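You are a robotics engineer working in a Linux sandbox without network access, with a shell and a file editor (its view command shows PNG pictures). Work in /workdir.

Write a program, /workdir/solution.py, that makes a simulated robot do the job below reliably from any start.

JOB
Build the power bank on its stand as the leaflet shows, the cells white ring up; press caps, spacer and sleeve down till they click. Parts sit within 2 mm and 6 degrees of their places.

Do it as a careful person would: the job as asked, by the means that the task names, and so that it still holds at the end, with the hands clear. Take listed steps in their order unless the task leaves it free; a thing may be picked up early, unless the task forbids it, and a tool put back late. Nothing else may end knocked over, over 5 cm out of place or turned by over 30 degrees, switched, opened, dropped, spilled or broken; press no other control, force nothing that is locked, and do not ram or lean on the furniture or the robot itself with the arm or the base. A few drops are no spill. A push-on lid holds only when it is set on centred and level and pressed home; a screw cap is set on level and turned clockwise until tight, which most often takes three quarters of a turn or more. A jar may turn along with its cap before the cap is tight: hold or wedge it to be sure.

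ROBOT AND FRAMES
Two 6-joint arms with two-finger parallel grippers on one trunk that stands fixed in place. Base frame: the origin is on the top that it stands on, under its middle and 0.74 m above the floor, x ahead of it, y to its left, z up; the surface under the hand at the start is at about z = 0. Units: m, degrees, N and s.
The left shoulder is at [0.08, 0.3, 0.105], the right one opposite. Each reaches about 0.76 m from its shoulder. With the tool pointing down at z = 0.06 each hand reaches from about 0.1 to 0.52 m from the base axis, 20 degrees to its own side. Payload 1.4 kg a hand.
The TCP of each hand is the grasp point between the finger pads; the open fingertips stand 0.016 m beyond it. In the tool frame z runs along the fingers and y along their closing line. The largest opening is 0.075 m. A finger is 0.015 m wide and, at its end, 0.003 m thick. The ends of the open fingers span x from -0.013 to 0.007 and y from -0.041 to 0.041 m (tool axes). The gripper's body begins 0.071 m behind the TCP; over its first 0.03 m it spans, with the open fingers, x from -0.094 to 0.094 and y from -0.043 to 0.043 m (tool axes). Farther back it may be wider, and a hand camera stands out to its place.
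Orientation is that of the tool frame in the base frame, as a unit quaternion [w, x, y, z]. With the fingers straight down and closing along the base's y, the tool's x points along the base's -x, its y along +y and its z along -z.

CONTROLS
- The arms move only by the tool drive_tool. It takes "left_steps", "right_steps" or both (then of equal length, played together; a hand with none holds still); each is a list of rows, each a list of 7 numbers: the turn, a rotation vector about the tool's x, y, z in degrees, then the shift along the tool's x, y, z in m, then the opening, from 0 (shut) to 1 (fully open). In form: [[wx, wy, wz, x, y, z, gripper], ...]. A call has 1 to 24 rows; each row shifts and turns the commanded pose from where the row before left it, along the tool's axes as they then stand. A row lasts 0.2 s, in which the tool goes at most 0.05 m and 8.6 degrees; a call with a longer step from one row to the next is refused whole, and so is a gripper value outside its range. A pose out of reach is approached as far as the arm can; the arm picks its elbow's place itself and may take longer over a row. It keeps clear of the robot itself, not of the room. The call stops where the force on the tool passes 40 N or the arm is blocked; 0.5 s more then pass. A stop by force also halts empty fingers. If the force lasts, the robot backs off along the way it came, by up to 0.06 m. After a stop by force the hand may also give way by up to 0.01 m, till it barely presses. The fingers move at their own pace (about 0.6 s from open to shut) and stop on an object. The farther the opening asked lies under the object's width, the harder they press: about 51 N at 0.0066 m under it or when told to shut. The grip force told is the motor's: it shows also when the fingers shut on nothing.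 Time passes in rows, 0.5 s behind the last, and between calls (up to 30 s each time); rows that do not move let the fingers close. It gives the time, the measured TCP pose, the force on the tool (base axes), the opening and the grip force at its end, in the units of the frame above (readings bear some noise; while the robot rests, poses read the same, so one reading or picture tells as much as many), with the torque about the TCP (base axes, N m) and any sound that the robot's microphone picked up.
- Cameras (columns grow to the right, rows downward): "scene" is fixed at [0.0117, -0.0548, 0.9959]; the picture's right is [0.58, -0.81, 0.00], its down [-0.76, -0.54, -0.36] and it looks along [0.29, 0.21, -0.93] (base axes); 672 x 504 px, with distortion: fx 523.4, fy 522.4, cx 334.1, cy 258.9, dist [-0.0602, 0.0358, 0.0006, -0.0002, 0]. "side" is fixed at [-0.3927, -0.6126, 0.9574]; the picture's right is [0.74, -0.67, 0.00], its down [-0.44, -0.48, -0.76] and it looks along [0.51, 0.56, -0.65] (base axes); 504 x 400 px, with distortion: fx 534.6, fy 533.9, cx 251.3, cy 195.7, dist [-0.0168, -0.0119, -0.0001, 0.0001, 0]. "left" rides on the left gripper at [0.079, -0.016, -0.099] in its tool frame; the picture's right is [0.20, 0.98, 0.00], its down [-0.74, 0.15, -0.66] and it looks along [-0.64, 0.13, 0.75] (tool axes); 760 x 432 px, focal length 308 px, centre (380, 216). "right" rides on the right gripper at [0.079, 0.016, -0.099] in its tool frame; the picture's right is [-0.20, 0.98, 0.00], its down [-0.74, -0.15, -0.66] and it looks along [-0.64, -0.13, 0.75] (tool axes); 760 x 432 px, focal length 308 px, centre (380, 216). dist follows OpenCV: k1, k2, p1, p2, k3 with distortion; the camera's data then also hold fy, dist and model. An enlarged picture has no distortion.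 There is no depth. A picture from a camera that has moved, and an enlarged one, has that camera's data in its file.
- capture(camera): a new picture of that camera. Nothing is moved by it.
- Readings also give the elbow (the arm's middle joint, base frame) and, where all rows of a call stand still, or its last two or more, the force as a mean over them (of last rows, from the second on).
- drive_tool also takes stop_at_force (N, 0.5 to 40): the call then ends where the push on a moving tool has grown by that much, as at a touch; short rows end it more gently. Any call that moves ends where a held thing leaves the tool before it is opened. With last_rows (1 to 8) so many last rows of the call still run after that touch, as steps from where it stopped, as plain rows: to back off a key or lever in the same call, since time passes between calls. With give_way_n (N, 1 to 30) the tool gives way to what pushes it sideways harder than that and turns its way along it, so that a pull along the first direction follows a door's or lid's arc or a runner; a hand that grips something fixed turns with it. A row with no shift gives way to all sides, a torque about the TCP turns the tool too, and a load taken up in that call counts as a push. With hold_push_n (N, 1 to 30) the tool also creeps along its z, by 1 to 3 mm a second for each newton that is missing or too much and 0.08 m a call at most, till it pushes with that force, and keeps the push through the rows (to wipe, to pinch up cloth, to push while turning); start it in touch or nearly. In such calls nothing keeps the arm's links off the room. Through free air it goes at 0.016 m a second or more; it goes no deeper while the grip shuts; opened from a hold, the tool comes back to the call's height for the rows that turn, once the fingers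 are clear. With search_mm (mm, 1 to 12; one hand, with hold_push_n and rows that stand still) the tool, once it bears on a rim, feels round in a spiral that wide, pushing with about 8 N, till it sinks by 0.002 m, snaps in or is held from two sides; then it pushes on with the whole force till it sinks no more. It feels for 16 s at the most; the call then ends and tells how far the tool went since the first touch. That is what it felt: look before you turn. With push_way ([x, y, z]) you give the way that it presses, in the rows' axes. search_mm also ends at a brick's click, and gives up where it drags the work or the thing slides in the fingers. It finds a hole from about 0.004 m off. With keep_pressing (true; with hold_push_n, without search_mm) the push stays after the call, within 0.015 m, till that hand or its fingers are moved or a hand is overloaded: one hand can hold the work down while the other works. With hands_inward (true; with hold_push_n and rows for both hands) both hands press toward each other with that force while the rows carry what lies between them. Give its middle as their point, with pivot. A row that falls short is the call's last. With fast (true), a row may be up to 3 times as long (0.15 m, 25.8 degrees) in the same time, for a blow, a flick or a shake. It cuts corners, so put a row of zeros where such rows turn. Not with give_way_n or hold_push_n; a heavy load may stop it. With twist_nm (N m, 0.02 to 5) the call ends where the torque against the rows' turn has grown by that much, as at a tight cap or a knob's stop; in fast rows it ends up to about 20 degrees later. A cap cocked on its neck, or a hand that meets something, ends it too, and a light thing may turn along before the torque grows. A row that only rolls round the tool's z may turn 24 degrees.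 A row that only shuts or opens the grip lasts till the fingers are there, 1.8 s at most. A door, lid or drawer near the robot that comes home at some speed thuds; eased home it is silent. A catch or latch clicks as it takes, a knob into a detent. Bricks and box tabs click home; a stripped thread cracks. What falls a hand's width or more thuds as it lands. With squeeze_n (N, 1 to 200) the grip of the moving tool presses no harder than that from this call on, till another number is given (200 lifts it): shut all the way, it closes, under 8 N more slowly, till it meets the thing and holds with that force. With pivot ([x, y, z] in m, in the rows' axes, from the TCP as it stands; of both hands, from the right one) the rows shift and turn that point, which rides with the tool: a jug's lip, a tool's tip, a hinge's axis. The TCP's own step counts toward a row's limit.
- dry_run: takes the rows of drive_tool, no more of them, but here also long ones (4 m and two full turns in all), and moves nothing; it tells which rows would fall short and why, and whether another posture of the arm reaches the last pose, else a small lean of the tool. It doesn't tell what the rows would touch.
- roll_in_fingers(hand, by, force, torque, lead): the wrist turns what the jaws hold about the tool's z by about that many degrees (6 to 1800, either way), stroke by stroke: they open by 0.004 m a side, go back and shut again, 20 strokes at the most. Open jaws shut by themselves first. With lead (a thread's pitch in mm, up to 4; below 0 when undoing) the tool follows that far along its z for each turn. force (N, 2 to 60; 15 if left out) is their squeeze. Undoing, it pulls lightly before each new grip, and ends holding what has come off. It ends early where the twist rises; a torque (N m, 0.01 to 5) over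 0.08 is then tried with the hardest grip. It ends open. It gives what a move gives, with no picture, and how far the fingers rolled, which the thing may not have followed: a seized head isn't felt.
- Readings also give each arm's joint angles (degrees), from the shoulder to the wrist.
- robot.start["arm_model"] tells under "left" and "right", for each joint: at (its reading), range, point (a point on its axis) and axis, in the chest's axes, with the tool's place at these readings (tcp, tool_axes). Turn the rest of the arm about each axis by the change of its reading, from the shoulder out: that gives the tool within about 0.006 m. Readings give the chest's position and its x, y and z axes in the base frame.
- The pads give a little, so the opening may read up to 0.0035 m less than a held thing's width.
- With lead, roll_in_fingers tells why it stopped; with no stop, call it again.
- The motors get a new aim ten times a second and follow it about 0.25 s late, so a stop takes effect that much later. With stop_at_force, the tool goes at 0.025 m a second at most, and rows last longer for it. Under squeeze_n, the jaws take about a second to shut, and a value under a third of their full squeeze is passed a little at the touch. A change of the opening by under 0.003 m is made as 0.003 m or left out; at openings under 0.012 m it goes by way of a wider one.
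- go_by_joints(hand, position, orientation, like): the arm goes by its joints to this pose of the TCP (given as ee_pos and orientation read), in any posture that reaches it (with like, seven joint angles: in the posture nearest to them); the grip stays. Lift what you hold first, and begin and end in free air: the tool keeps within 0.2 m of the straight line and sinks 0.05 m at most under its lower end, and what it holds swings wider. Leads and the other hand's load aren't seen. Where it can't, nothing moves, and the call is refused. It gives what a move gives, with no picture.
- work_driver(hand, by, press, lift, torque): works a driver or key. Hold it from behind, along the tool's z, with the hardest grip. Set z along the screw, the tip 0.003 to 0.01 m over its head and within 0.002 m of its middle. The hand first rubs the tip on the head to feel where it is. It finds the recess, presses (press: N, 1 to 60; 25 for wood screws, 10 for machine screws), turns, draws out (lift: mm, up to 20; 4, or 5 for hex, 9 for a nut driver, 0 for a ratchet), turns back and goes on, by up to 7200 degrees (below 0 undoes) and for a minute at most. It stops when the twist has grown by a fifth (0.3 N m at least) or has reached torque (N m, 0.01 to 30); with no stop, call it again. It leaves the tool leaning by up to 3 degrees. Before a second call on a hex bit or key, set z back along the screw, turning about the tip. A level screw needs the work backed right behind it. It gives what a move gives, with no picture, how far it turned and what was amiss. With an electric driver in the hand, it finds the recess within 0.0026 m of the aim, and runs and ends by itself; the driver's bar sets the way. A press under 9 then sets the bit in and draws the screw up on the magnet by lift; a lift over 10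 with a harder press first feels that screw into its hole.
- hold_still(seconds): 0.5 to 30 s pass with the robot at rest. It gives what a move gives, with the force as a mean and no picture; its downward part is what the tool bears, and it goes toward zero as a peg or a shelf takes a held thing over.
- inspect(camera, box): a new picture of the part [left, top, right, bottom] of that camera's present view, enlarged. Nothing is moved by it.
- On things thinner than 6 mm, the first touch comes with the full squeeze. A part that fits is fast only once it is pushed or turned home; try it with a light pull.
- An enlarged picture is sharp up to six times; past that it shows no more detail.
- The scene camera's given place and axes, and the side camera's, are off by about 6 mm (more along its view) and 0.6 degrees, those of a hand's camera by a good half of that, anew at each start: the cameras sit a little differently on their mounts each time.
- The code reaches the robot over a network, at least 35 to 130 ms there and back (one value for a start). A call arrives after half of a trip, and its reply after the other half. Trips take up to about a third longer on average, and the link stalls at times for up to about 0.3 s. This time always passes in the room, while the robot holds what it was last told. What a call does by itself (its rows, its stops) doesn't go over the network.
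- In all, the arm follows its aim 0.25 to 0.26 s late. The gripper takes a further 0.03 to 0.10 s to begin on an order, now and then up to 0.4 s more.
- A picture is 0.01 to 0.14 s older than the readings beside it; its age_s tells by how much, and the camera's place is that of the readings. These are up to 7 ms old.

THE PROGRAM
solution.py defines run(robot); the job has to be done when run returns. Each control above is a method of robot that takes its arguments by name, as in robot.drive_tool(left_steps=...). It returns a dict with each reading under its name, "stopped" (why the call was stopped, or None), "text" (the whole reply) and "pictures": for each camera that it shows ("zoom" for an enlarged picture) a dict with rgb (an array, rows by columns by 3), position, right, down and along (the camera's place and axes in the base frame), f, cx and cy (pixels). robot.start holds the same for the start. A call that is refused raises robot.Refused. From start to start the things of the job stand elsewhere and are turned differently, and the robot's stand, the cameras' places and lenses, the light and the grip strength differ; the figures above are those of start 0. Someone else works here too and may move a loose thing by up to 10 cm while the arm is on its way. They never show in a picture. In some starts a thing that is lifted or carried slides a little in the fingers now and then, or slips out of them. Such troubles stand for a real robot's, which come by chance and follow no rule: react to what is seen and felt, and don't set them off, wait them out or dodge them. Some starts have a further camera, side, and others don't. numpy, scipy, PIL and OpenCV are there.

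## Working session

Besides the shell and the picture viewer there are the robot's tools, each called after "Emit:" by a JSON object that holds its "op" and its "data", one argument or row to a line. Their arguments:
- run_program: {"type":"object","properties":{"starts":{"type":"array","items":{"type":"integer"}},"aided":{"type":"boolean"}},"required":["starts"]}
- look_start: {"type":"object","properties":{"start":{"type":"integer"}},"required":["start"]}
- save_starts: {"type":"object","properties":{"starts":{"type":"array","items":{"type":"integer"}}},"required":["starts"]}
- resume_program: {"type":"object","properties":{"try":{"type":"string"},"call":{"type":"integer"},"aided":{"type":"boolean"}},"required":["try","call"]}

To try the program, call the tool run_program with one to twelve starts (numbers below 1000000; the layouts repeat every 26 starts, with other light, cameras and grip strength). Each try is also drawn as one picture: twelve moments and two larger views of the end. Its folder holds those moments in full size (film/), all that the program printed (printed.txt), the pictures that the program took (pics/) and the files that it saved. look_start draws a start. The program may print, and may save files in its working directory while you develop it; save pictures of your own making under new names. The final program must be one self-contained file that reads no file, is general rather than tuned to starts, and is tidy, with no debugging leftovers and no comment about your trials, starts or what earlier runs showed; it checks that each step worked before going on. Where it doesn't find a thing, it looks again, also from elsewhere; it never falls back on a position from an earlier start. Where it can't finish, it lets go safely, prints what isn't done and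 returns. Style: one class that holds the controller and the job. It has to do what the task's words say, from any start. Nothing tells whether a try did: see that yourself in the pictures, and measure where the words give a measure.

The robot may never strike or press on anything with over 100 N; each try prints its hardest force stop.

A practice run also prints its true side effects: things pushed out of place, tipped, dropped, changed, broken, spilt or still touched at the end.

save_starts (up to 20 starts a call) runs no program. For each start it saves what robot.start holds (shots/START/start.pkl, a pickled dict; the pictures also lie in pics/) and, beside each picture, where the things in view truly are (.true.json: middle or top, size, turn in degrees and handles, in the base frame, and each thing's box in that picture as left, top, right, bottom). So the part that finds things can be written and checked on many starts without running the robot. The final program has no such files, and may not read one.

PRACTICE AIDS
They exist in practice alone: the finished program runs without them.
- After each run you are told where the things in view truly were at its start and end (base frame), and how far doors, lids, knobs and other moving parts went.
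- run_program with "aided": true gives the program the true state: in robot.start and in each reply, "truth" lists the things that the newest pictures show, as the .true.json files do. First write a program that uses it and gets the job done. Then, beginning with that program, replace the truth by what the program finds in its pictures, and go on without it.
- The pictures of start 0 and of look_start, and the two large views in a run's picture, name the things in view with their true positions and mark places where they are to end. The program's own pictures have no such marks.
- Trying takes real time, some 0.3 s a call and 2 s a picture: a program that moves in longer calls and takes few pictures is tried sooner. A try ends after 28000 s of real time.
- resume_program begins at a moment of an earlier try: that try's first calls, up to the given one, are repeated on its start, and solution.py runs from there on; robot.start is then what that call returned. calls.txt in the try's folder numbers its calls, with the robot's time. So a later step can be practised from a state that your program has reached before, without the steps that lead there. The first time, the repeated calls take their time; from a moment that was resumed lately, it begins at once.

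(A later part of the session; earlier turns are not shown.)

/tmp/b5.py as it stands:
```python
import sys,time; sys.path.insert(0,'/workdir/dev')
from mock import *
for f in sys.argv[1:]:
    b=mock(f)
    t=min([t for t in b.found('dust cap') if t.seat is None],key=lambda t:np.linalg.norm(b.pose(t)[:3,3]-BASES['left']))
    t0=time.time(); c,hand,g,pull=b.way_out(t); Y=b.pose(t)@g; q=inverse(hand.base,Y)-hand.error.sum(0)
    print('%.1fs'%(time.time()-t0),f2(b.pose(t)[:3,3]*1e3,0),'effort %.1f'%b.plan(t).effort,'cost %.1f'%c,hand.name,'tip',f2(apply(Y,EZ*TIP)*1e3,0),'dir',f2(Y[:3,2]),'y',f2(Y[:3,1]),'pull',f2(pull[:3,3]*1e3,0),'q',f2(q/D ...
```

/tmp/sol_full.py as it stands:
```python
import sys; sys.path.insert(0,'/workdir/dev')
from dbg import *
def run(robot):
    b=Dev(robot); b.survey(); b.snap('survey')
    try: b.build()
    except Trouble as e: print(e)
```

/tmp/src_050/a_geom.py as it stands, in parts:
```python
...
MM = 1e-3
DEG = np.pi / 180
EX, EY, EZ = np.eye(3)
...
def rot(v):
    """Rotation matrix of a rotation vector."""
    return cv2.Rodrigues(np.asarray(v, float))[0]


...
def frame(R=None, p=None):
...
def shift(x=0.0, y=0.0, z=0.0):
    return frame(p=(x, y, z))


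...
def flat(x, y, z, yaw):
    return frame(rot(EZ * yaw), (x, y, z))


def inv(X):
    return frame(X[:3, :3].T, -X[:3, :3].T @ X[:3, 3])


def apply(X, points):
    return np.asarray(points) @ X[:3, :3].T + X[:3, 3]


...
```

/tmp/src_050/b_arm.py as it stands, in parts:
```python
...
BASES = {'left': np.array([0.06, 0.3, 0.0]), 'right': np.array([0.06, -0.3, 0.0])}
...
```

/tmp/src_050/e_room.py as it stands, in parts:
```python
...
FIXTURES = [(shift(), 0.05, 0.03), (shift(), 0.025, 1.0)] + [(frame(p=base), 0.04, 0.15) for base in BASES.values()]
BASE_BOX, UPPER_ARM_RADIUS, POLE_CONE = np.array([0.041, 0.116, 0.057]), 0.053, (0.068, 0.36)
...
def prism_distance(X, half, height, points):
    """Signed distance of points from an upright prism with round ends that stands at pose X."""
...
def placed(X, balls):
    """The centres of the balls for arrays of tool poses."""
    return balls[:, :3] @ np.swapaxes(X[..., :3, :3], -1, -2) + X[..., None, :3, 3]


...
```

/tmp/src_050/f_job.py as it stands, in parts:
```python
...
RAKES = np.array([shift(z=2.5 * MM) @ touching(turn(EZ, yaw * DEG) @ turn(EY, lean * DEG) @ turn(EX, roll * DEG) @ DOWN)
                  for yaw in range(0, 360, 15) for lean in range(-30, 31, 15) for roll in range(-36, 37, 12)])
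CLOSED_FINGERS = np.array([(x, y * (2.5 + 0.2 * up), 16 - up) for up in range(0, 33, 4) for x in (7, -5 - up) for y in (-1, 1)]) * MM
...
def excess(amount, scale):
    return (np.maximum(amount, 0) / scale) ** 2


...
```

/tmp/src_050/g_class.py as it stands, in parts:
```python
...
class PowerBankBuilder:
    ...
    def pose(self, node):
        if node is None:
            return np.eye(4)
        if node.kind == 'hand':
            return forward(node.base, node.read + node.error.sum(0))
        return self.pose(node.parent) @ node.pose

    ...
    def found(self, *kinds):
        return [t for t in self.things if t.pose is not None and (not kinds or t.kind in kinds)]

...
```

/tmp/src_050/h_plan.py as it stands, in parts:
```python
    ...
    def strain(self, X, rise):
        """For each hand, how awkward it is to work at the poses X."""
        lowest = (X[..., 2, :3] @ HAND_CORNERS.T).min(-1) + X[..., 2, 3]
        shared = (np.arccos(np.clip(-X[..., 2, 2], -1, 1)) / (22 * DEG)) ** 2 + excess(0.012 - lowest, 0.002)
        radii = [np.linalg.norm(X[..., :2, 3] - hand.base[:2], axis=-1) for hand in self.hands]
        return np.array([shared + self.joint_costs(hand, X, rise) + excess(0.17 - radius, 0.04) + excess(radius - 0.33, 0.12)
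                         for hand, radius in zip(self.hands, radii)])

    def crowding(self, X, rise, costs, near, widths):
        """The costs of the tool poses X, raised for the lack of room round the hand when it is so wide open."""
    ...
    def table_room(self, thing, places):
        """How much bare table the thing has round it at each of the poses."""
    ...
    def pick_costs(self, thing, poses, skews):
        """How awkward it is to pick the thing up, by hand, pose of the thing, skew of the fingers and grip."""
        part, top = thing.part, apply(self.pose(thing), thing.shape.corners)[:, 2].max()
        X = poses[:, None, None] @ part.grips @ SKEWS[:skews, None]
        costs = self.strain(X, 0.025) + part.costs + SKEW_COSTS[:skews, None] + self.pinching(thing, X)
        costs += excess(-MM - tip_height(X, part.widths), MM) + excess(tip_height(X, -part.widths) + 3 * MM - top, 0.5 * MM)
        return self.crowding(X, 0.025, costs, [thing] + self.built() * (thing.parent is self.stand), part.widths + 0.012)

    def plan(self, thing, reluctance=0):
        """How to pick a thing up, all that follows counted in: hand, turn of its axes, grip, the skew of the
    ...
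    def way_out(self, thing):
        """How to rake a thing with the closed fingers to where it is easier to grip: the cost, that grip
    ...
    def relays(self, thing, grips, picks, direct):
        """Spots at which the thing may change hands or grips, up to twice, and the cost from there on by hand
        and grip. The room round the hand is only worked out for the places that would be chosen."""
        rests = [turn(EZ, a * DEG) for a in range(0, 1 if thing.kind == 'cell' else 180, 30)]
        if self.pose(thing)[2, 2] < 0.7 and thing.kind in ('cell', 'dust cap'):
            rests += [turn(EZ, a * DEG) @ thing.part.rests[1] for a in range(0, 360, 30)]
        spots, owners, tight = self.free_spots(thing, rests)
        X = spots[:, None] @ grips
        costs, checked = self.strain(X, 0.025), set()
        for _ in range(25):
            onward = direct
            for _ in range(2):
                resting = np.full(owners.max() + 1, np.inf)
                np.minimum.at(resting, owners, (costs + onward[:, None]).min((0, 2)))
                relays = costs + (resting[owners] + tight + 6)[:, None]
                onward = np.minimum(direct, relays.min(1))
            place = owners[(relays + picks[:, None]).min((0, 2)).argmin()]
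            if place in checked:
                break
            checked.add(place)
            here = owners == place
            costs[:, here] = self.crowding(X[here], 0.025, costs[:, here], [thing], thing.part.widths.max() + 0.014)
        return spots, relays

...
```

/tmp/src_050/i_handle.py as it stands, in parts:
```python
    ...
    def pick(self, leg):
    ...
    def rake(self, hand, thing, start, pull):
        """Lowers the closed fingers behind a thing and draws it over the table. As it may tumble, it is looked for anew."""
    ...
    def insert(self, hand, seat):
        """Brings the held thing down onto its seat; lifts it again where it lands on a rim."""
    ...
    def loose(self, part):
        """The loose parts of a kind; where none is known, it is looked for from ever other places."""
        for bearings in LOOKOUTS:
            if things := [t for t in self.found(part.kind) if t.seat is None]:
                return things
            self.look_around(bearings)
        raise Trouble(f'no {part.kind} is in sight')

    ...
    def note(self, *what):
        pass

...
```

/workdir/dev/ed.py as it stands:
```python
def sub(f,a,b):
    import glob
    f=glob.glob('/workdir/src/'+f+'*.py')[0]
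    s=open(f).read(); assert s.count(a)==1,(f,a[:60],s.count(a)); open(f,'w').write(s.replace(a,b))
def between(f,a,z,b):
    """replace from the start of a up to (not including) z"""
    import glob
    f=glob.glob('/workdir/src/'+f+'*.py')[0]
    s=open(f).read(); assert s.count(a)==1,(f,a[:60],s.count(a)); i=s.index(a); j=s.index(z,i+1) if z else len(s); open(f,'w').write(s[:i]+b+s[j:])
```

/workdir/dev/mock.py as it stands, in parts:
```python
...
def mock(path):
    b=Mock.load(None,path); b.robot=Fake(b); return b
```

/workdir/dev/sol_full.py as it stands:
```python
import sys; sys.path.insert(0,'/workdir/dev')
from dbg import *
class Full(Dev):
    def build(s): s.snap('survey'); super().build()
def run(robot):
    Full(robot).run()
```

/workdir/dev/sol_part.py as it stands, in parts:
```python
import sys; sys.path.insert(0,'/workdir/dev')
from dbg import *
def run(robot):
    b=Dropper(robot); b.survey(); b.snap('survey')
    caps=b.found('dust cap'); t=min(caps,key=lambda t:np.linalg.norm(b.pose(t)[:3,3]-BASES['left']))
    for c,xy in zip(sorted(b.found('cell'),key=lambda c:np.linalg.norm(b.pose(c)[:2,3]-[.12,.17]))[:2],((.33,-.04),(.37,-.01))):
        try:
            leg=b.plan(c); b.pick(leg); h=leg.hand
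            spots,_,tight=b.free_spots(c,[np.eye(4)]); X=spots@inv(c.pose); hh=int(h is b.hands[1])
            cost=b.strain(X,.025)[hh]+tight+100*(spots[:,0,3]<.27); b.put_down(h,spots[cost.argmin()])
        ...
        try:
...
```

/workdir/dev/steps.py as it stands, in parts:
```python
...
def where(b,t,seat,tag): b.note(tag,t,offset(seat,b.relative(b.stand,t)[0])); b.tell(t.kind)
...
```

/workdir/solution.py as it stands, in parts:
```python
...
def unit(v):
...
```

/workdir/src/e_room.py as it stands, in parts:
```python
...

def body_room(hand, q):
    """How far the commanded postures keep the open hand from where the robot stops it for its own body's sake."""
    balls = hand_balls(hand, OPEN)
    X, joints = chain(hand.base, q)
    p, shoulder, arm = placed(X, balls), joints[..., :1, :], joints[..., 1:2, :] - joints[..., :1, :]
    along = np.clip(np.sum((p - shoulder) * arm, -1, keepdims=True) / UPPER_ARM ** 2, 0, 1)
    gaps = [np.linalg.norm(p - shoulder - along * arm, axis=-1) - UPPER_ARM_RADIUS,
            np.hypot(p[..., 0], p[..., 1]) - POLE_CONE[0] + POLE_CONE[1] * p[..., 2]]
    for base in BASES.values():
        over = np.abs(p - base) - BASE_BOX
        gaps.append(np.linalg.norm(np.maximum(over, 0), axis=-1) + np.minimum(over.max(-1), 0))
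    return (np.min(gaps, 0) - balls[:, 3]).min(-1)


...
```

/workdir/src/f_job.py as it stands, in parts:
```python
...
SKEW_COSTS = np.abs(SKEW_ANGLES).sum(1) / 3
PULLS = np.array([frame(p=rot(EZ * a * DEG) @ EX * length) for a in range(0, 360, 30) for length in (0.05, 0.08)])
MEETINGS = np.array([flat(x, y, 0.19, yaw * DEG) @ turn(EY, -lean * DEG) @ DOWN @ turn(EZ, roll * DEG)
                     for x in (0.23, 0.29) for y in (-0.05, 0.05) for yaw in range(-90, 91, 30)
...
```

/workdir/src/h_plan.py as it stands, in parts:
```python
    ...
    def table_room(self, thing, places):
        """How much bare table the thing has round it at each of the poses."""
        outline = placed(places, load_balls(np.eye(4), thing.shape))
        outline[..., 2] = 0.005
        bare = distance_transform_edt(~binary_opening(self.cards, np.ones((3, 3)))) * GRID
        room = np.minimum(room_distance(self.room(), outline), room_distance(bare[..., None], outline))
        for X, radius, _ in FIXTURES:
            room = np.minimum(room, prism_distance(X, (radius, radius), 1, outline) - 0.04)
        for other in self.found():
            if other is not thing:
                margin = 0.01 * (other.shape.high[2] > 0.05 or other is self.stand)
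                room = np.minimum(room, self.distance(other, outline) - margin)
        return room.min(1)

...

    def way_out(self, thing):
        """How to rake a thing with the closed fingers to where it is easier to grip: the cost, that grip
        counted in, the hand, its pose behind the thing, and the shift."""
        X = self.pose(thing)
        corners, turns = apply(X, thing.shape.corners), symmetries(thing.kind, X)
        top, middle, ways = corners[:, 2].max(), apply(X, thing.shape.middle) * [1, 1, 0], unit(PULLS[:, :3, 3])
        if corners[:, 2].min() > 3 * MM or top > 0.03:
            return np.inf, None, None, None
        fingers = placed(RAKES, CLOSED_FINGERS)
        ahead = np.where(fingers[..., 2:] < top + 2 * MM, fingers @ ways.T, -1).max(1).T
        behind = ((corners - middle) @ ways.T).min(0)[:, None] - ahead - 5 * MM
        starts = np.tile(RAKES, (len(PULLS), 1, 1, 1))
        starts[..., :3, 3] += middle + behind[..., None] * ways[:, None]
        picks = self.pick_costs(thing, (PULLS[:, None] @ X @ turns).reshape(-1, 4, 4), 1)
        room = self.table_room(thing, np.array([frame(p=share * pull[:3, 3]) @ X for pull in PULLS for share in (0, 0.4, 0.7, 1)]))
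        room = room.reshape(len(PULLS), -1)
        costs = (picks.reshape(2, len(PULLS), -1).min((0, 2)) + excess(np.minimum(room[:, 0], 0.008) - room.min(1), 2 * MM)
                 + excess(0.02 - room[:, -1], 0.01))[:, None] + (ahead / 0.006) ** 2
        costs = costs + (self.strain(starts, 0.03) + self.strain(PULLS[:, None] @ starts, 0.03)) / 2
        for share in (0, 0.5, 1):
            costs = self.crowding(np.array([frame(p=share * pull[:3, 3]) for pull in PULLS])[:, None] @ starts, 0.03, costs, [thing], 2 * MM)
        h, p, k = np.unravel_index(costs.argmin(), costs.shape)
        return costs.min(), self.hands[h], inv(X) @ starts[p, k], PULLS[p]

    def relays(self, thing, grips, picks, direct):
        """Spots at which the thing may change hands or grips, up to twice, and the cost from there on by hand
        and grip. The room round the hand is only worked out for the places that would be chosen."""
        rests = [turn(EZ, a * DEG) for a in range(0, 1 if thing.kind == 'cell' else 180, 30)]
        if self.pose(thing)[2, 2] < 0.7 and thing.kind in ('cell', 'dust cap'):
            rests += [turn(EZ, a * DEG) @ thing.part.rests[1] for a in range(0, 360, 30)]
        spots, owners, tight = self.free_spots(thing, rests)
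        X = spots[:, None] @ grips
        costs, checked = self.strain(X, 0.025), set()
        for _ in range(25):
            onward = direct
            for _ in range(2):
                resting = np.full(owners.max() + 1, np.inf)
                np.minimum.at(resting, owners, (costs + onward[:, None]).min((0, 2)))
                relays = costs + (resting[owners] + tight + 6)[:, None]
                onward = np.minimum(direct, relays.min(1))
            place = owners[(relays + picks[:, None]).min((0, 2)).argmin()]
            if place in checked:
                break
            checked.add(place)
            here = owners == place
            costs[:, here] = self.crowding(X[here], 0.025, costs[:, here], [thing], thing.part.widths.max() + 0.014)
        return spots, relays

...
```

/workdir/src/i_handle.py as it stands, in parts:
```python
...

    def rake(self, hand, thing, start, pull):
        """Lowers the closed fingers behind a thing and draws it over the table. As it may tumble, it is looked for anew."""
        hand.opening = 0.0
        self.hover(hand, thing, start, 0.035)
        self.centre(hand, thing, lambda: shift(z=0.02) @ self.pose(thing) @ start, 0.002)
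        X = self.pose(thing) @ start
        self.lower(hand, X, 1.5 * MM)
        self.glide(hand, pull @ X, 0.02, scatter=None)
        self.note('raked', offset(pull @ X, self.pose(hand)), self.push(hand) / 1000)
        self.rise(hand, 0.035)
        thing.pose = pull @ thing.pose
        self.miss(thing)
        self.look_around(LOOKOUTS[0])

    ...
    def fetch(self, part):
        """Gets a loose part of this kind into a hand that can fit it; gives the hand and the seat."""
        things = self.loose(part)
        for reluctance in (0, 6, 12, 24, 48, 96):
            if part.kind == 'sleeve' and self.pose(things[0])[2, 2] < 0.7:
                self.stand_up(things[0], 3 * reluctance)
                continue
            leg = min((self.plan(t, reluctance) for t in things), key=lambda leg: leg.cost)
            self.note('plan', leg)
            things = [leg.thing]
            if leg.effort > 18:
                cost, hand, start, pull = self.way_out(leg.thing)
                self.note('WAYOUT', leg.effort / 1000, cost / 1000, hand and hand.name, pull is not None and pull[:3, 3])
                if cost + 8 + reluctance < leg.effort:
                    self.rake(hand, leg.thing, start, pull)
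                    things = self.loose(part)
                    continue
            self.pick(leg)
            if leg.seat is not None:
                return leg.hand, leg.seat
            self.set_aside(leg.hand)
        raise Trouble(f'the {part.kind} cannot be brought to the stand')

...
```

```bash
cd /workdir; ls runs/051_start83 runs/051_start83/pics | head -20; wc -l runs/051_start83/calls.txt; sed -n 560,640p runs/051_start83/calls.txt | cut -c1-170
```

```text
runs/051_start83:
calls.txt
film
film.png
pics
printed.txt
solution.py

runs/051_start83/pics:
000_left.json
000_left.png
000_right.json
000_right.png
000_scene.json
000_scene.png
000_side.json
000_side.png
003_zoom.json
003_zoom.png
004_zoom.json
852 runs/051_start83/calls.txt
560 918.7 s drive_tool
561 921.1 s drive_tool
562 921.3 s inspect
563 921.4 s dry_run
564 923.5 s drive_tool
565 923.6 s inspect
566 923.8 s dry_run
567 923.9 s dry_run
568 924.7 s drive_tool
569 924.9 s dry_run
570 930.3 s drive_tool
571 933.0 s drive_tool
572 933.1 s inspect
573 933.2 s inspect
574 933.4 s capture
575 933.5 s inspect
576 933.6 s inspect
577 933.8 s inspect
578 933.9 s inspect
579 934.0 s inspect
580 934.1 s inspect
581 934.3 s inspect
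582 934.4 s inspect
583 934.5 s inspect
584 935.7 s dry_run
585 940.1 s drive_tool
586 940.3 s inspect
587 940.4 s dry_run
588 940.5 s dry_run
589 941.4 s drive_tool
590 941.5 s dry_run
591 943.3 s drive_tool
592 943.5 s dry_run
593 948.0 s drive_tool
594 948.1 s inspect
595 948.2 s inspect
596 948.4 s capture
597 948.5 s inspect
598 948.6 s inspect
599 948.8 s inspect
600 948.9 s inspect
601 949.0 s inspect
602 949.2 s inspect
603 949.3 s inspect
604 949.4 s inspect
605 949.5 s inspect
606 957.0 s drive_tool
607 959.4 s drive_tool
608 959.5 s inspect
609 959.7 s dry_run
610 960.5 s drive_tool
611 964.1 s drive_tool
612 969.7 s drive_tool
613 971.1 s drive_tool
614 971.2 s inspect
615 971.4 s inspect
616 971.5 s capture
617 971.6 s inspect
618 971.8 s inspect
619 971.9 s inspect
620 972.0 s inspect
621 972.1 s inspect
622 972.3 s inspect
623 972.4 s inspect
624 972.5 s inspect
625 972.6 s inspect
626 976.9 s drive_tool
627 982.4 s drive_tool
628 982.5 s dry_run
629 984.0 s drive_tool
630 984.1 s inspect
631 984.2 s dry_run
632 985.5 s drive_tool
633 985.6 s inspect
634 985.8 s dry_run
635 988.0 s drive_tool
636 988.1 s dry_run
637 991.3 s drive_tool
638 991.5 s dry_run
639 992.9 s drive_tool
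640 993.0 s dry_run
```

```bash
cd /workdir; export OMP_NUM_THREADS=1; cat > /tmp/e.py <<'E'
import sys; sys.path.insert(0,'/workdir/dev')
from ed import *
between('h','    def way_out(self, thing):','    def relays(','''    def way_out(self, thing):
        """How to rake a thing with the closed fingers to where it is easy to grip, however it then is turned:
        the cost, the hand, its pose behind the thing, and the shift."""
        X = self.pose(thing)
        corners, middle = apply(X, thing.shape.corners), apply(X, thing.shape.middle) * [1, 1, 0]
        if corners[:, 2].min() > 3 * MM or corners[:, 2].max() > 0.03:
            return np.inf, None, None, None
        fingers, options = placed(RAKES, CLOSED_FINGERS), []
        for way in (rot(EZ * a * DEG) @ EX for a in range(0, 360, 15)):
            ahead = np.where(fingers[..., 2] < corners[:, 2].max() + 2 * MM, fingers @ way, -1).max(1)
            starts = RAKES.copy()
            starts[:, :3, 3] += middle + np.outer(((corners - middle) @ way).min() - ahead - 5 * MM, way)
            costs = self.crowding(starts, 0.03, self.strain(starts, 0.03) + (ahead / 0.006) ** 2, [thing], 2 * MM)
            best = np.argsort(costs.min(0))[:20]
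            options.append((costs[:, best], starts[best], way))
        plans = []
        for costs, starts, way in sorted(options, key=lambda option: option[0].min())[:6]:
            for length in (0.06, 0.1, 0.14):
                path = np.array([frame(p=way * along) for along in np.linspace(0, length, 6)])
                passes, room = path[1:, None] @ starts, self.table_room(thing, path @ X)
                total = costs + self.crowding(passes, 0.03, self.strain(passes, 0.03) / 2, [thing], 2 * MM).max(1)
                ends = [flat(*middle + way * length, a * DEG) @ frame(p=-middle) @ X for a in range(0, 360, 45)]
                total += (self.pick_costs(thing, np.array(ends), 1).min((0, 2, 3)).reshape(2, -1).min(0).clip(0, 40).mean()
                          + excess(min(room[0], 0.008) - room.min(), 3 * MM) + excess(0.04 - room[-1], 0.015) + 15 * length)
                h, k = np.unravel_index(total.argmin(), total.shape)
                plans.append((total.min(), self.hands[h], inv(X) @ starts[k], path[-1]))
        return min(plans, key=lambda plan: plan[0])

''')
sub('f','''PULLS = np.array([frame(p=rot(EZ * a * DEG) @ EX * length) for a in range(0, 360, 30) for length in (0.05, 0.08)])
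''','')
sub('e','''    for base in BASES.values():
        over = np.abs(p - base) - BASE_BOX
        gaps.append(np.linalg.norm(np.maximum(over, 0), axis=-1) + np.minimum(over.max(-1), 0))
    return (np.min(gaps, 0) - balls[:, 3]).min(-1)
''','''    return (np.minimum(gap, mount_distance(p)) - balls[:, 3]).min(-1)
''')
sub('e','''    gaps = [np.linalg.norm(p - shoulder - along * arm, axis=-1) - UPPER_ARM_RADIUS,
            np.hypot(p[..., 0], p[..., 1]) - POLE_CONE[0] + POLE_CONE[1] * p[..., 2]]
''','''    gap = np.linalg.norm(p - shoulder - along * arm, axis=-1) - UPPER_ARM_RADIUS
''')
sub('e','''def body_room(hand, q):''','''def mount_distance(points):
    """Signed distance of points from the zones round the arms' bases and the pole that the robot keeps its hands out of."""
    over = np.array([np.abs(points - base) - BASE_BOX for base in BASES.values()])
    boxes = np.linalg.norm(np.maximum(over, 0), axis=-1) + np.minimum(over.max(-1), 0)
    return np.minimum(boxes.min(0), np.hypot(points[..., 0], points[..., 1]) - POLE_CONE[0] + POLE_CONE[1] * points[..., 2])


def body_room(hand, q):''')
sub('h','''        for X, radius, _ in FIXTURES:
            room = np.minimum(room, prism_distance(X, (radius, radius), 1, outline) - 0.04)
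''','''        room = np.minimum(room, mount_distance(outline) - 0.025)
''')
E
python3 /tmp/e.py;  python3 /tmp/b5.py runs/048_start57/state_topcap1.pkl runs/050_start*/state_prep.pkl 2>&1 | tail -8
```

```text
3.6s [119 268 0] effort 41.8 cost 83.6 right tip [110 251 3] dir [-0.15 0.57 -0.81] y [-0.21 0.78 0.59] pull [30 52 0] q [75 44 -8 22 17 69] body 0.4
3.8s [118 268 -0] effort 24.7 cost 61.7 right tip [111 251 4] dir [-0.11 0.61 -0.78] y [-0.54 0.62 0.57] pull [30 52 0] q [75 41 -7 21 15 48] body 1.5
3.6s [120 268 -0] effort 29.1 cost 65.1 right tip [115 251 4] dir [0.05 0.62 -0.78] y [-0.36 0.74 0.57] pull [30 52 0] q [78 37 0 16 4 63] body 1.5
3.6s [120 269 0] effort 23.8 cost 125.5 right tip [122 253 6] dir [-0.31 0.64 -0.70] y [-0.85 0.15 0.51] pull [0 60 0] q [73 46 -11 20 28 16] body -3.9
```

```bash
cd /workdir; export OMP_NUM_THREADS=1; cat > /tmp/b6.py <<'E'
import sys,time; sys.path.insert(0,'/workdir/dev')
import glob
s=open('/workdir/src/h_plan.py').read()
from mock import *
import lib
a=s.index('    def way_out'); z=s.index('    def relays')
import textwrap
src=textwrap.dedent(s[a:z]).replace('[:6]','[:24]').replace("plans.append(","print('%4.0f %.2f start %.1f pass %.1f room %.0f %.0f %.0f total %.1f'%(np.arctan2(way[1],way[0])/DEG,length,costs[h,k],self.crowding(passes, 0.03, self.strain(passes, 0.03) / 2, [thing], 2 * MM).max(1)[h,k],room[0]*1e3,room.min()*1e3,room[-1]*1e3,total.min())) if total.min()<200 else 0; plans.append(")
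exec(src,vars(lib)); b=mock(sys.argv[1])
t=min([t for t in b.found('dust cap') if t.seat is None],key=lambda t:np.linalg.norm(b.pose(t)[:3,3]-BASES['left']))
lib.way_out(b,t)
E
python3 /tmp/b6.py runs/048_start57/state_topcap1.pkl | head -40
```

```text
  75 0.06 start 14.4 pass 96.1 room -15 -15 0 total 158.3
  60 0.06 start 14.2 pass 25.7 room -15 -15 15 total 83.6
  45 0.06 start 32.3 pass 13.6 room -15 -15 27 total 72.7
  45 0.10 start 66.6 pass 104.2 room -15 -15 45 total 173.5
-105 0.06 start 18.0 pass 10.3 room -15 -31 -31 total 100.4
-105 0.10 start 25.0 pass 24.0 room -15 -35 -18 total 111.4
-105 0.14 start 25.0 pass 44.4 room -15 -33 21 total 111.4
 -90 0.06 start 18.4 pass 5.1 room -15 -15 -15 total 50.0
 -90 0.10 start 18.4 pass 4.4 room -15 -15 -10 total 36.4
 -90 0.14 start 18.4 pass 4.1 room -15 -15 27 total 25.4
 -75 0.06 start 24.1 pass 7.7 room -15 -15 0 total 45.8
 -75 0.10 start 24.1 pass 5.2 room -15 -15 12 total 34.4
 -75 0.14 start 24.1 pass 3.9 room -15 -15 41 total 30.2
 -60 0.06 start 29.4 pass 11.5 room -15 -15 15 total 48.1
 -60 0.10 start 29.4 pass 6.2 room -15 -15 35 total 37.3
 -60 0.14 start 29.4 pass 3.8 room -15 -15 62 total 35.3
  30 0.06 start 39.7 pass 43.2 room -15 -15 37 total 90.1
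  30 0.10 start 66.1 pass 12.6 room -15 -15 51 total 80.9
  15 0.06 start 98.5 pass 36.2 room -15 -15 43 total 140.9
  15 0.10 start 98.5 pass 37.0 room -15 -15 41 total 137.6
  15 0.14 start 98.5 pass 46.8 room -15 -15 2 total 154.6
 -45 0.06 start 94.6 pass 22.6 room -15 -15 27 total 121.2
 -45 0.10 start 94.6 pass 11.7 room -15 -15 56 total 107.9
 -45 0.14 start 94.6 pass 5.2 room -15 -15 85 total 101.9
   0 0.06 start 146.8 pass 37.7 room -15 -15 45 total 188.4
   0 0.10 start 146.8 pass 37.5 room -15 -15 37 total 186.4
   0 0.14 start 146.8 pass 34.5 room -15 -15 -2 total 192.9
 -30 0.10 start 158.5 pass 19.2 room -15 -15 69 total 179.2
 -30 0.14 start 158.5 pass 13.7 room -15 -15 62 total 174.3
 -15 0.10 start 167.8 pass 24.2 room -15 -15 48 total 193.6
 -15 0.14 start 167.8 pass 13.4 room -15 -15 26 total 184.3
```

```bash
cd /workdir; export OMP_NUM_THREADS=1; cat > /tmp/e.py <<'E'
import sys; sys.path.insert(0,'/workdir/dev')
from ed import *
sub('h','option[0].min())[:6]','option[0].min())[:12]')
sub('h','(ahead / 0.006) ** 2','(ahead / 0.01) ** 2')
sub('i','if cost + 8 + reluctance < leg.effort:','if cost + reluctance < leg.effort:')
E
python3 /tmp/e.py;  python3 /tmp/b5.py runs/048_start57/state_topcap1.pkl runs/050_start*/state_prep.pkl 2>&1 | tail -8; cat dev/mk.py; cat dev/mock.py; ls -d runs/*/state_survey.pkl | sed 's/runs.//;s/.state.*//' | tr '\n' ' '
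```

```text
4.5s [119 268 0] effort 41.8 cost 82.7 right tip [110 251 3] dir [-0.15 0.57 -0.81] y [-0.21 0.78 0.59] pull [30 52 0] q [75 44 -8 22 17 69] body 0.4
6.0s [118 268 -0] effort 24.7 cost 23.9 right tip [101 251 2] dir [-0.15 0.57 -0.81] y [-0.21 0.78 0.59] pull [42 42 0] q [74 42 -7 25 16 68] body 5.9
5.0s [120 268 -0] effort 29.1 cost 25.1 right tip [103 251 2] dir [-0.15 0.57 -0.81] y [-0.21 0.78 0.59] pull [42 42 0] q [75 42 -8 25 17 68] body 1.8
4.5s [120 269 0] effort 23.8 cost 60.1 right tip [103 251 2] dir [-0.15 0.57 -0.81] y [-0.21 0.78 0.59] pull [42 42 0] q [75 44 -7 22 16 69] body -3.6
"""mk.py RUN [from-part] : redo the survey from saved views with the present code, then mock the build"""
from mock import *
def resurvey(run):
    d='/workdir/runs/'+run; b=Dev.load(None,sorted(glob.glob(d+'/state_search*.pkl'),key=os.path.getmtime)[0]); V=b.views; b.search(V)
    for v in V: b.carve(v)
    b.views=None; b.__class__=Mock; b.robot=Fake(b); return b
def skip(b,upto):
    for p in PARTS.values():
        if p.kind==upto: break
        for t,seat in zip([t for t in b.things if t.kind==p.kind],p.seats): b.restart(t,b.stand,seat,spread(*[.3]*6)); t.seat=seat
if __name__=='__main__':
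    for run in sys.argv[2:]:
        LOG('==',run); b=resurvey(run); skip(b,sys.argv[1])
        try: b.fit(*b.fetch(PARTS[sys.argv[1]])) if sys.argv[1]=='sleeve' else b.build()
        except Trouble as e: print(e)
from ana import *
import dbg
dbg._log[0]=open('/tmp/mock.log','w')
import inspect
exec(inspect.getsource(inverse).replace('def inverse','def inverse2').replace('0.98','0.9999'))
class Fake:
    Refused=KeyError
    def __init__(s,b):
        s.b=b; s.n=0; s.r=dict(b.reading); s.cmd={h.name:forward(h.base,h.aim) for h in b.hands}; s.q={h.name:h.read.copy() for h in b.hands}
    def dry_run(s,**kw): return dict(text='')
    def go_by_joints(s,**kw): return dict(s.r,text='')
    def drive_tool(s,**kw):
        s.n+=1
        for h in BASES:
            rows=kw.get(h+'_steps',[]); assert len(rows)<=24
            for r in rows:
                assert np.linalg.norm(r[:3])<=8.6 and np.linalg.norm(r[3:6])<=.05 and 0<=r[6]<=1,r
                s.cmd[h]=nudge(s.cmd[h],np.r_[r[3:6],np.array(r[:3])*DEG]); c=inverse2(BASES[h],s.cmd[h])
                if not slack(c)>-1.5*DEG: LOG('OUT OF REACH',f2(c/DEG)); s.r['text']='out of reach'; s.cmd[h]=forward(BASES[h],s.q[h]); return dict(s.r)
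                s.q[h]=np.clip(s.q[h],c-FRICTION,c+FRICTION); s.r['clock']+=.2
                s.r[h+'_width']=r[6]*.075 if r[6] else getattr(s.b,'expected',0)
            q=s.q[h]/DEG*SIGNS[h]+[0,0,90,0,90,0]; s.r[h+'_joint angles']=list(np.insert(q,2,0).round(1))
        s.r['text']=''; s.r['stopped']=None; return dict(s.r)
class Mock(Dev):
    def photograph(s,camera,things=()): s.robot.n+=1; return Record(camera=camera)
    def read_label(s,v,t): pass
    def study_fingers(s,h): pass
    def press(s,hand): s.clicks+=1
    def observe(s,view,thing,least=.6,moves=None): s.expect(view.camera,thing,s.relative(view.camera,thing)[0],.2,.2,.2,.2,.2,.2); return True
    def carve(s,v): pass
    def close_on(s,hand,thing,w,*a): s.expected=w; return super().close_on(hand,thing,w,*a)
    def snap(s,t): pass
def mock(path):
    b=Mock.load(None,path); b.robot=Fake(b); return b
016_start0 016_start19 017_start0 017_start19 018_start0 020_start0 029_start10 029_start21 029_start3 029_start7 032_start10 032_start21 032_start3 032_start7 033_start10 033_start21 033_start3 033_start7 034_start1 034_start17 034_start4 034_start9 035_start1 035_start17 035_start4 035_start9 036_start17 036_start4 036_start5 036_start9 039_start0 039_start11 039_start14 039_start5 040_start2 040_start3 040_start6 040_start8 044_start5 044_start6 045_start5 045_start6 046_start15 046_start16 046_start18 046_start19 046_start20 046_start22 046_start23 046_start24 048_start42 048_start44 048_start49 048_start52 048_start53 048_start54 048_start55 048_start57 048_start58 048_start60 048_start62 048_start63 049_start31 049_start34 049_start5 049_start8 050_start31 050_start5 050_start57 
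```

```bash
cd /workdir; export OMP_NUM_THREADS=1; cat > /tmp/e.py <<'E'
import sys; sys.path.insert(0,'/workdir/dev')
from ed import *
between('h','    def way_out(self, thing):','    def relays(','''    def way_out(self, thing, limit):
        """The best way, if one costs less than the limit, to rake a low thing with the closed fingers to where it
        is easy to grip however it then is turned: the hand, its pose behind the thing, and the shift."""
        X, fingers, best = self.pose(thing), placed(RAKES, CLOSED_FINGERS), None
        corners, middle = apply(X, thing.shape.corners), apply(X, thing.shape.middle) * [1, 1, 0]
        if corners[:, 2].min() > 3 * MM or corners[:, 2].max() > 0.03:
            return None
        for way in (rot(EZ * a * DEG) @ EX for a in range(0, 360, 15)):
            ahead = np.where(fingers[..., 2] < corners[:, 2].max() + 2 * MM, fingers @ way, -1).max(1)
            starts = RAKES.copy()
            starts[:, :3, 3] += middle + np.outer(((corners - middle) @ way).min() - ahead - 5 * MM, way)
            costs = self.crowding(starts, 0.03, self.strain(starts, 0.03) + (ahead / 0.01) ** 2, [thing], 2 * MM)
            chosen = np.argsort(costs.min(0))[:20]
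            for length in (0.06, 0.1, 0.14):
                path = np.array([frame(p=way * along) for along in np.linspace(0, length, 6)])
                passes, room = path[1:, None] @ starts[chosen], self.table_room(thing, path @ X)
                total = costs[:, chosen] + excess(min(room[0], 0.008) - room.min(), 3 * MM) + excess(0.04 - room[-1], 0.015) + 15 * length
                if total.min() < limit:
                    ends = np.array([flat(*middle + way * length, a * DEG) @ frame(p=-middle) @ X for a in range(0, 360, 45)])
                    total += self.pick_costs(thing, ends, 1).min((0, 2, 3)).reshape(2, -1).min(0).clip(0, 40).mean()
                    total += self.crowding(passes, 0.03, self.strain(passes, 0.03) / 2, [thing], 2 * MM).max(1)
                if total.min() < limit:
                    h, k = np.unravel_index(total.argmin(), total.shape)
                    limit, best = total.min(), (self.hands[h], inv(X) @ starts[chosen[k]], path[-1])
        self.note('WAYOUT', thing, limit / 1000, best and best[0].name, best and best[2][:3, 3])
        return best

''')
between('i','            if leg.effort > 18:','            self.pick(leg)','''            if leg.effort > 18 and (way := self.way_out(leg.thing, leg.effort + 5 - reluctance)):
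                self.rake(leg.thing, *way)
                things = self.loose(part)
                continue
''')
sub('i','def rake(self, hand, thing, start, pull):','def rake(self, thing, hand, start, pull):')
E
python3 /tmp/e.py; sed -i 's/c,hand,g,pull=b.way_out(t);/hand,g,pull=b.way_out(t,80); c=0;/' /tmp/b5.py; python3 /tmp/b5.py runs/048_start57/state_topcap1.pkl runs/050_start*/state_prep.pkl 2>&1 | tail -8; grep WAYOUT /tmp/mock.log
```

```text
4.3s [119 268 0] effort 41.8 cost 0.0 right tip [120 293 3] dir [-0.29 0.51 -0.81] y [-0.40 0.70 0.59] pull [-0 -140 0] q [73 66 -50 48 25 53] body 4.0
3.8s [118 268 -0] effort 24.7 cost 0.0 right tip [119 293 2] dir [-0.15 0.57 -0.81] y [-0.21 0.78 0.59] pull [-0 -140 0] q [74 53 -27 33 17 67] body 11.8
3.8s [120 268 -0] effort 29.1 cost 0.0 right tip [114 292 2] dir [-0.15 0.57 -0.81] y [-0.21 0.78 0.59] pull [36 -135 0] q [75 53 -26 33 17 68] body 13.6
3.7s [120 269 0] effort 23.8 cost 0.0 right tip [120 293 3] dir [-0.29 0.51 -0.81] y [-0.40 0.70 0.59] pull [-0 -140 0] q [73 67 -50 48 25 53] body 5.1
0 WAYOUT dust cap 22.47 right [-0 -140 0]
0 WAYOUT dust cap 15.46 right [-0 -140 0]
0 WAYOUT dust cap 15.26 right [36 -135 0]
0 WAYOUT dust cap 21.72 right [-0 -140 0]
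```

```bash
cd /workdir; cp dev/sol_part.py solution.py
```

```text
(no output)
```

Emit:
{"op": "run_program", "data": {
  "starts": [83,5,31,57],
  "aided": true
}}

```text
start 83: the program ran to its end; ended at 227 s after 140 calls; force stops 0; side effects: none; picture: runs/052_start83/film.png
truly, at the start (base frame, m): steel assembly stand middle [0.318, 0.335, 0.009], turned -91.0 degrees; copper contact plate middle [0.286, 0.569, 0.015], turned -87.0 degrees; purple round cell middle [0.171, 0.199, 0.033], turned -99.0 degrees; purple round cell middle [0.305, 0.218, 0.033], turned 109.0 degrees; purple round cell middle [0.231, 0.149, 0.033], turned 70.0 degrees; purple round cell middle [0.312, 0.041, 0.033], turned 33.0 degrees; purple round cell middle [0.438, 0.341, 0.033], turned -170.0 degrees; red cell bridge middle [0.097, 0.527, 0.008], turned 76.0 degrees; green charger board middle [0.397, 0.576, 0.018], turned -87.0 degrees; black foot cap middle [0.23, 0.566, 0.018], turned -87.0 degrees; white cell spacer middle [0.158, 0.018, 0.011], turned -1.0 degrees; blue metal sleeve middle [0.474, 0.081, 0.015], turned 163.0 degrees; grey top cap middle [0.167, 0.395, 0.004], turned 63.0 degrees; orange dust cap middle [0.239, 0.377, 0.005], turned -22.0 degrees; orange dust cap middle [0.123, 0.267, 0.005], turned 173.0 degrees; teal phone back middle [0.324, -0.19, 0.031], turned -90.0 degrees
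truly, at the end (base frame, m): steel assembly stand middle [0.318, 0.335, 0.009], turned -91.0 degrees; copper contact plate middle [0.286, 0.569, 0.015], turned -87.0 degrees; purple round cell middle [0.414, 0.279, 0.033], turned 11.0 degrees; purple round cell middle [0.305, 0.218, 0.033], turned 109.0 degrees; purple round cell middle [0.294, 0.16, 0.033], turned -179.0 degrees; purple round cell middle [0.312, 0.041, 0.033], turned 33.0 degrees; purple round cell middle [0.438, 0.341, 0.033], turned -170.0 degrees; red cell bridge middle [0.097, 0.527, 0.008], turned 76.0 degrees; green charger board middle [0.397, 0.576, 0.018], turned -87.0 degrees; black foot cap middle [0.23, 0.566, 0.018], turned -87.0 degrees; white cell spacer middle [0.158, 0.018, 0.011], turned -1.0 degrees; blue metal sleeve middle [0.474, 0.081, 0.015], turned 163.0 degrees; grey top cap middle [0.167, 0.395, 0.004], turned 63.0 degrees; orange dust cap middle [0.239, 0.377, 0.005], turned -22.0 degrees; orange dust cap middle [0.234, 0.219, 0.005], turned -121.0 degrees; black cell holder middle [0.354, 0.155, 0.008], turned -90.0 degrees
fetched dust cap 0

start 5: the program ran to its end; ended at 223 s after 137 calls; force stops 0; side effects: none; picture: runs/052_start5/film.png
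truly, at the start (base frame, m): steel assembly stand middle [0.318, 0.335, 0.009], turned -91.0 degrees; copper contact plate middle [0.286, 0.569, 0.015], turned -87.0 degrees; purple round cell middle [0.171, 0.199, 0.033], turned -99.0 degrees; purple round cell middle [0.305, 0.218, 0.033], turned 109.0 degrees; purple round cell middle [0.231, 0.149, 0.033], turned 70.0 degrees; purple round cell middle [0.312, 0.041, 0.033], turned 33.0 degrees; purple round cell middle [0.438, 0.341, 0.033], turned -170.0 degrees; red cell bridge middle [0.097, 0.527, 0.008], turned 76.0 degrees; green charger board middle [0.397, 0.576, 0.018], turned -87.0 degrees; black foot cap middle [0.23, 0.566, 0.018], turned -87.0 degrees; white cell spacer middle [0.158, 0.018, 0.011], turned -1.0 degrees; blue metal sleeve middle [0.474, 0.081, 0.015], turned 163.0 degrees; grey top cap middle [0.167, 0.395, 0.004], turned 63.0 degrees; orange dust cap middle [0.239, 0.377, 0.005], turned -22.0 degrees; orange dust cap middle [0.123, 0.267, 0.005], turned 173.0 degrees; teal phone back middle [0.324, -0.19, 0.031], turned -90.0 degrees
truly, at the end (base frame, m): steel assembly stand middle [0.318, 0.335, 0.009], turned -91.0 degrees; copper contact plate middle [0.286, 0.569, 0.015], turned -87.0 degrees; purple round cell middle [0.414, 0.277, 0.033], turned 20.0 degrees; purple round cell middle [0.305, 0.218, 0.033], turned 109.0 degrees; purple round cell middle [0.293, 0.158, 0.033], turned -173.0 degrees; purple round cell middle [0.312, 0.041, 0.033], turned 33.0 degrees; purple round cell middle [0.438, 0.341, 0.033], turned -170.0 degrees; red cell bridge middle [0.097, 0.527, 0.008], turned 76.0 degrees; green charger board middle [0.397, 0.576, 0.018], turned -87.0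 degrees; black foot cap middle [0.23, 0.566, 0.018], turned -87.0 degrees; white cell spacer middle [0.158, 0.018, 0.011], turned -1.0 degrees; blue metal sleeve middle [0.474, 0.081, 0.015], turned 163.0 degrees; grey top cap middle [0.167, 0.395, 0.004], turned 63.0 degrees; orange dust cap middle [0.239, 0.377, 0.005], turned -22.0 degrees; orange dust cap middle [0.233, 0.219, 0.005], turned 59.0 degrees; black cell holder middle [0.354, 0.155, 0.008], turned -90.0 degrees
fetched dust cap 0

start 31: the program ran to its end; ended at 227 s after 171 calls; force stops 0; side effects: none; picture: runs/052_start31/film.png
truly, at the start (base frame, m): steel assembly stand middle [0.318, 0.335, 0.009], turned -91.0 degrees; copper contact plate middle [0.286, 0.569, 0.015], turned -87.0 degrees; purple round cell middle [0.171, 0.199, 0.033], turned -99.0 degrees; purple round cell middle [0.305, 0.218, 0.033], turned 109.0 degrees; purple round cell middle [0.231, 0.149, 0.033], turned 70.0 degrees; purple round cell middle [0.312, 0.041, 0.033], turned 33.0 degrees; purple round cell middle [0.438, 0.341, 0.033], turned -170.0 degrees; red cell bridge middle [0.097, 0.527, 0.008], turned 76.0 degrees; green charger board middle [0.397, 0.576, 0.018], turned -87.0 degrees; black foot cap middle [0.23, 0.566, 0.018], turned -87.0 degrees; white cell spacer middle [0.158, 0.018, 0.011], turned -1.0 degrees; blue metal sleeve middle [0.474, 0.081, 0.015], turned 163.0 degrees; grey top cap middle [0.167, 0.395, 0.004], turned 63.0 degrees; orange dust cap middle [0.239, 0.377, 0.005], turned -22.0 degrees; orange dust cap middle [0.123, 0.267, 0.005], turned 173.0 degrees; teal phone back middle [0.324, -0.19, 0.031], turned -90.0 degrees
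truly, at the end (base frame, m): steel assembly stand middle [0.318, 0.335, 0.009], turned -91.0 degrees; copper contact plate middle [0.286, 0.569, 0.015], turned -87.0 degrees; purple round cell middle [0.413, 0.277, 0.033], turned -110.0 degrees; purple round cell middle [0.305, 0.218, 0.033], turned 109.0 degrees; purple round cell middle [0.293, 0.16, 0.033], turned -173.0 degrees; purple round cell middle [0.312, 0.041, 0.033], turned 33.0 degrees; purple round cell middle [0.438, 0.341, 0.033], turned -170.0 degrees; red cell bridge middle [0.097, 0.527, 0.008], turned 76.0 degrees; green charger board middle [0.397, 0.576, 0.018], turned -87.0 degrees; black foot cap middle [0.23, 0.566, 0.018], turned -87.0 degrees; white cell spacer middle [0.158, 0.018, 0.011], turned -1.0 degrees; blue metal sleeve middle [0.474, 0.081, 0.015], turned 163.0 degrees; grey top cap middle [0.167, 0.395, 0.004], turned 63.0 degrees; orange dust cap middle [0.239, 0.377, 0.005], turned -22.0 degrees; orange dust cap middle [0.235, 0.219, 0.005], turned -121.0 degrees; black cell holder middle [0.354, 0.155, 0.008], turned -90.0 degrees
fetched dust cap 0

start 57: the program ran to its end; ended at 258 s after 196 calls; force stops 0; side effects: none; picture: runs/052_start57/film.png
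truly, at the start (base frame, m): steel assembly stand middle [0.318, 0.335, 0.009], turned -91.0 degrees; copper contact plate middle [0.286, 0.569, 0.015], turned -87.0 degrees; purple round cell middle [0.171, 0.199, 0.033], turned -99.0 degrees; purple round cell middle [0.305, 0.218, 0.033], turned 109.0 degrees; purple round cell middle [0.231, 0.149, 0.033], turned 70.0 degrees; purple round cell middle [0.312, 0.041, 0.033], turned 33.0 degrees; purple round cell middle [0.438, 0.341, 0.033], turned -170.0 degrees; red cell bridge middle [0.097, 0.527, 0.008], turned 76.0 degrees; green charger board middle [0.397, 0.576, 0.018], turned -87.0 degrees; black foot cap middle [0.23, 0.566, 0.018], turned -87.0 degrees; white cell spacer middle [0.158, 0.018, 0.011], turned -1.0 degrees; blue metal sleeve middle [0.474, 0.081, 0.015], turned 163.0 degrees; grey top cap middle [0.167, 0.395, 0.004], turned 63.0 degrees; orange dust cap middle [0.239, 0.377, 0.005], turned -22.0 degrees; teal phone back middle [0.324, -0.19, 0.031], turned -90.0 degrees; black cell holder middle [0.354, 0.155, 0.008], turned -90.0 degrees
truly, at the end (base frame, m): steel assembly stand middle [0.318, 0.335, 0.009], turned -91.0 degrees; copper contact plate middle [0.286, 0.569, 0.015], turned -87.0 degrees; purple round cell middle [0.413, 0.276, 0.033], turned 43.0 degrees; purple round cell middle [0.305, 0.218, 0.033], turned 109.0 degrees; purple round cell middle [0.293, 0.158, 0.033], turned 144.0 degrees; purple round cell middle [0.312, 0.041, 0.033], turned 33.0 degrees; purple round cell middle [0.438, 0.341, 0.033], turned -170.0 degrees; red cell bridge middle [0.097, 0.527, 0.008], turned 76.0 degrees; green charger board middle [0.397, 0.576, 0.018], turned -87.0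 degrees; black foot cap middle [0.23, 0.566, 0.018], turned -87.0 degrees; white cell spacer middle [0.158, 0.018, 0.011], turned -1.0 degrees; blue metal sleeve middle [0.474, 0.081, 0.015], turned 163.0 degrees; grey top cap middle [0.167, 0.395, 0.004], turned 63.0 degrees; orange dust cap middle [0.239, 0.377, 0.005], turned -22.0 degrees; orange dust cap middle [0.233, 0.217, 0.005], turned 60.0 degrees; black cell holder middle [0.354, 0.155, 0.008], turned -90.0 degrees
the left arm would meet the robot
the left arm would meet the robot
fetched dust cap 2
```

```bash
cd /workdir; for s in 83 5 31 57; do echo == $s; grep -h -E "WAYOUT|raked|PLAN dust|TROUBLE|meeting|fall short" runs/052_start$s/log.txt | cut -c1-190; done
```

```text
== 83
70 PLAN dust cap [119 268 -0] tilt 0 left w12 skew [-30 0] tip [0 0 4] lean -10 roll 30 cost 33.8 aside
70 WAYOUT dust cap 15.17 right [-0 -140 0]
95 raked [-0.67 7.34 0.11 -1.53 -0.58 -0.61] 0.60
118 PLAN dust cap [126 149 0] tilt 0 left w12 skew [0 0] tip [0 0 6] lean -10 roll -0 cost 0.4 seat 26/-1
== 5
71 PLAN dust cap [120 269 -0] tilt 0 left w12 skew [0 -18] tip [0 0 7] lean -28 roll 9 cost 40.1 aside
71 WAYOUT dust cap 15.71 right [-0 -140 0]
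90 raked [0.64 1.08 -0.11 -0.16 -0.23 0.01] -0.20
113 PLAN dust cap [123 197 0] tilt 1 left w12 skew [0 0] tip [0 0 7] lean -30 roll -1 cost 12.0 seat 26/-1
== 31
98 PLAN dust cap [119 268 -0] tilt 0 left w12 skew [-30 0] tip [0 0 4] lean -10 roll 30 cost 32.6 aside
98 WAYOUT dust cap 15.17 right [-0 -140 0]
125 raked [1.13 2.22 0.21 -0.68 -0.02 0.28] -0.50
148 PLAN dust cap [128 154 0] tilt 0 left w12 skew [0 0] tip [0 0 6] lean -10 roll 0 cost 0.5 seat 26/-1
== 57
71 PLAN dust cap [118 269 0] tilt 0 left w12 skew [-15 -18] tip [0 0 4] lean -14 roll 20 cost 42.0 aside
71 WAYOUT dust cap 22.94 right [-0 -140 0]
110 raked [-6.96 6.04 1.15 -0.93 -0.88 -0.56] -0.20
133 PLAN dust cap [100 198 0] tilt 1 left w12 skew [0 0] tip [0 0 6] lean -11 roll -0 cost 2.9 seat 26/-1
   TEXT left hand would fall short: row 1, 2, 3, 4, 5 (row 1: the arm would meet the robot's body; short by 0.003 m and 1.0 degrees; another posture of the arm reaches the last pose)
TROUBLE2 the left arm would meet the robot
155 PLAN dust cap [99 199 0] tilt 1 left w12 skew [0 0] tip [0 0 7] lean -31 roll -0 cost 6.3 seat 26/-1
   TEXT left hand would fall short: row 2, 3, 4, 5 (row 2: the arm would meet the robot's body; short by 0.008 m and 0.0 degrees; another posture of the arm reaches the last pose)
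TROUBLE2 the left arm would meet the robot
175 PLAN dust cap [98 199 0] tilt 1 left w12 skew [0 0] tip [0 0 6] lean -21 roll -0 cost 10.7 seat 26/-1
```

```bash
cd /workdir; cat > /tmp/e.py <<'E'
import sys; sys.path.insert(0,'/workdir/dev')
from ed import *
sub('h','''            costs = self.crowding(starts, 0.03, self.strain(starts, 0.03) + (ahead / 0.01) ** 2, [thing], 2 * MM)
''','''            slant = (ahead / 0.01) ** 2 + 40 * (1 - (unit(RAKES[:, :2, 1]) @ way[:2]) ** 2)
            costs = self.crowding(starts, 0.03, self.strain(starts, 0.03) + slant, [thing], 2 * MM)
''')
E
python3 /tmp/e.py; OMP_NUM_THREADS=1 python3 /tmp/b5.py runs/048_start57/state_topcap1.pkl runs/052_start{57,5}/state_prep.pkl 2>&1 | tail -8; grep WAYOUT /tmp/mock.log; cp dev/sol_full.py solution.py; cp -r src /tmp/src_053
```

```text
3.9s [119 268 0] effort 41.8 cost 0.0 right tip [113 294 3] dir [-0.29 0.51 -0.81] y [-0.40 0.70 0.59] pull [36 -135 0] q [74 66 -48 46 25 54] body -0.1
3.9s [118 269 0] effort 34.1 cost 0.0 right tip [112 294 3] dir [-0.29 0.51 -0.81] y [-0.40 0.70 0.59] pull [36 -135 0] q [74 66 -48 47 25 54] body -0.2
3.9s [120 269 -0] effort 31.2 cost 0.0 right tip [114 292 3] dir [-0.15 0.57 -0.81] y [-0.21 0.78 0.59] pull [36 -135 0] q [75 53 -26 33 17 68] body 12.7
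0 WAYOUT dust cap 30.15 right [36 -135 0]
0 WAYOUT dust cap 30.83 right [36 -135 0]
0 WAYOUT dust cap 15.94 right [36 -135 0]
```

```bash
cd /workdir; sed -i 's/for roll in range(-36, 37, 12)\])/for roll in range(-48, 49, 12)])/' src/f_job.py; OMP_NUM_THREADS=1 python3 /tmp/b5.py runs/048_start57/state_topcap1.pkl runs/052_start{57,5}/state_prep.pkl 2>&1 | tail -8; grep WAYOUT /tmp/mock.log; rm -r /tmp/src_053; cp -r src /tmp/src_053
```

```text
4.7s [119 268 0] effort 41.8 cost 0.0 right tip [113 294 3] dir [-0.29 0.51 -0.81] y [-0.40 0.70 0.59] pull [36 -135 0] q [74 66 -48 46 25 54] body -0.1
4.6s [118 269 0] effort 34.1 cost 0.0 right tip [112 294 3] dir [-0.29 0.51 -0.81] y [-0.40 0.70 0.59] pull [36 -135 0] q [74 66 -48 47 25 54] body -0.2
4.3s [120 269 -0] effort 31.2 cost 0.0 right tip [114 292 3] dir [-0.15 0.57 -0.81] y [-0.21 0.78 0.59] pull [36 -135 0] q [75 53 -26 33 17 68] body 12.7
0 WAYOUT dust cap 30.15 right [36 -135 0]
0 WAYOUT dust cap 30.83 right [36 -135 0]
0 WAYOUT dust cap 15.94 right [36 -135 0]
```

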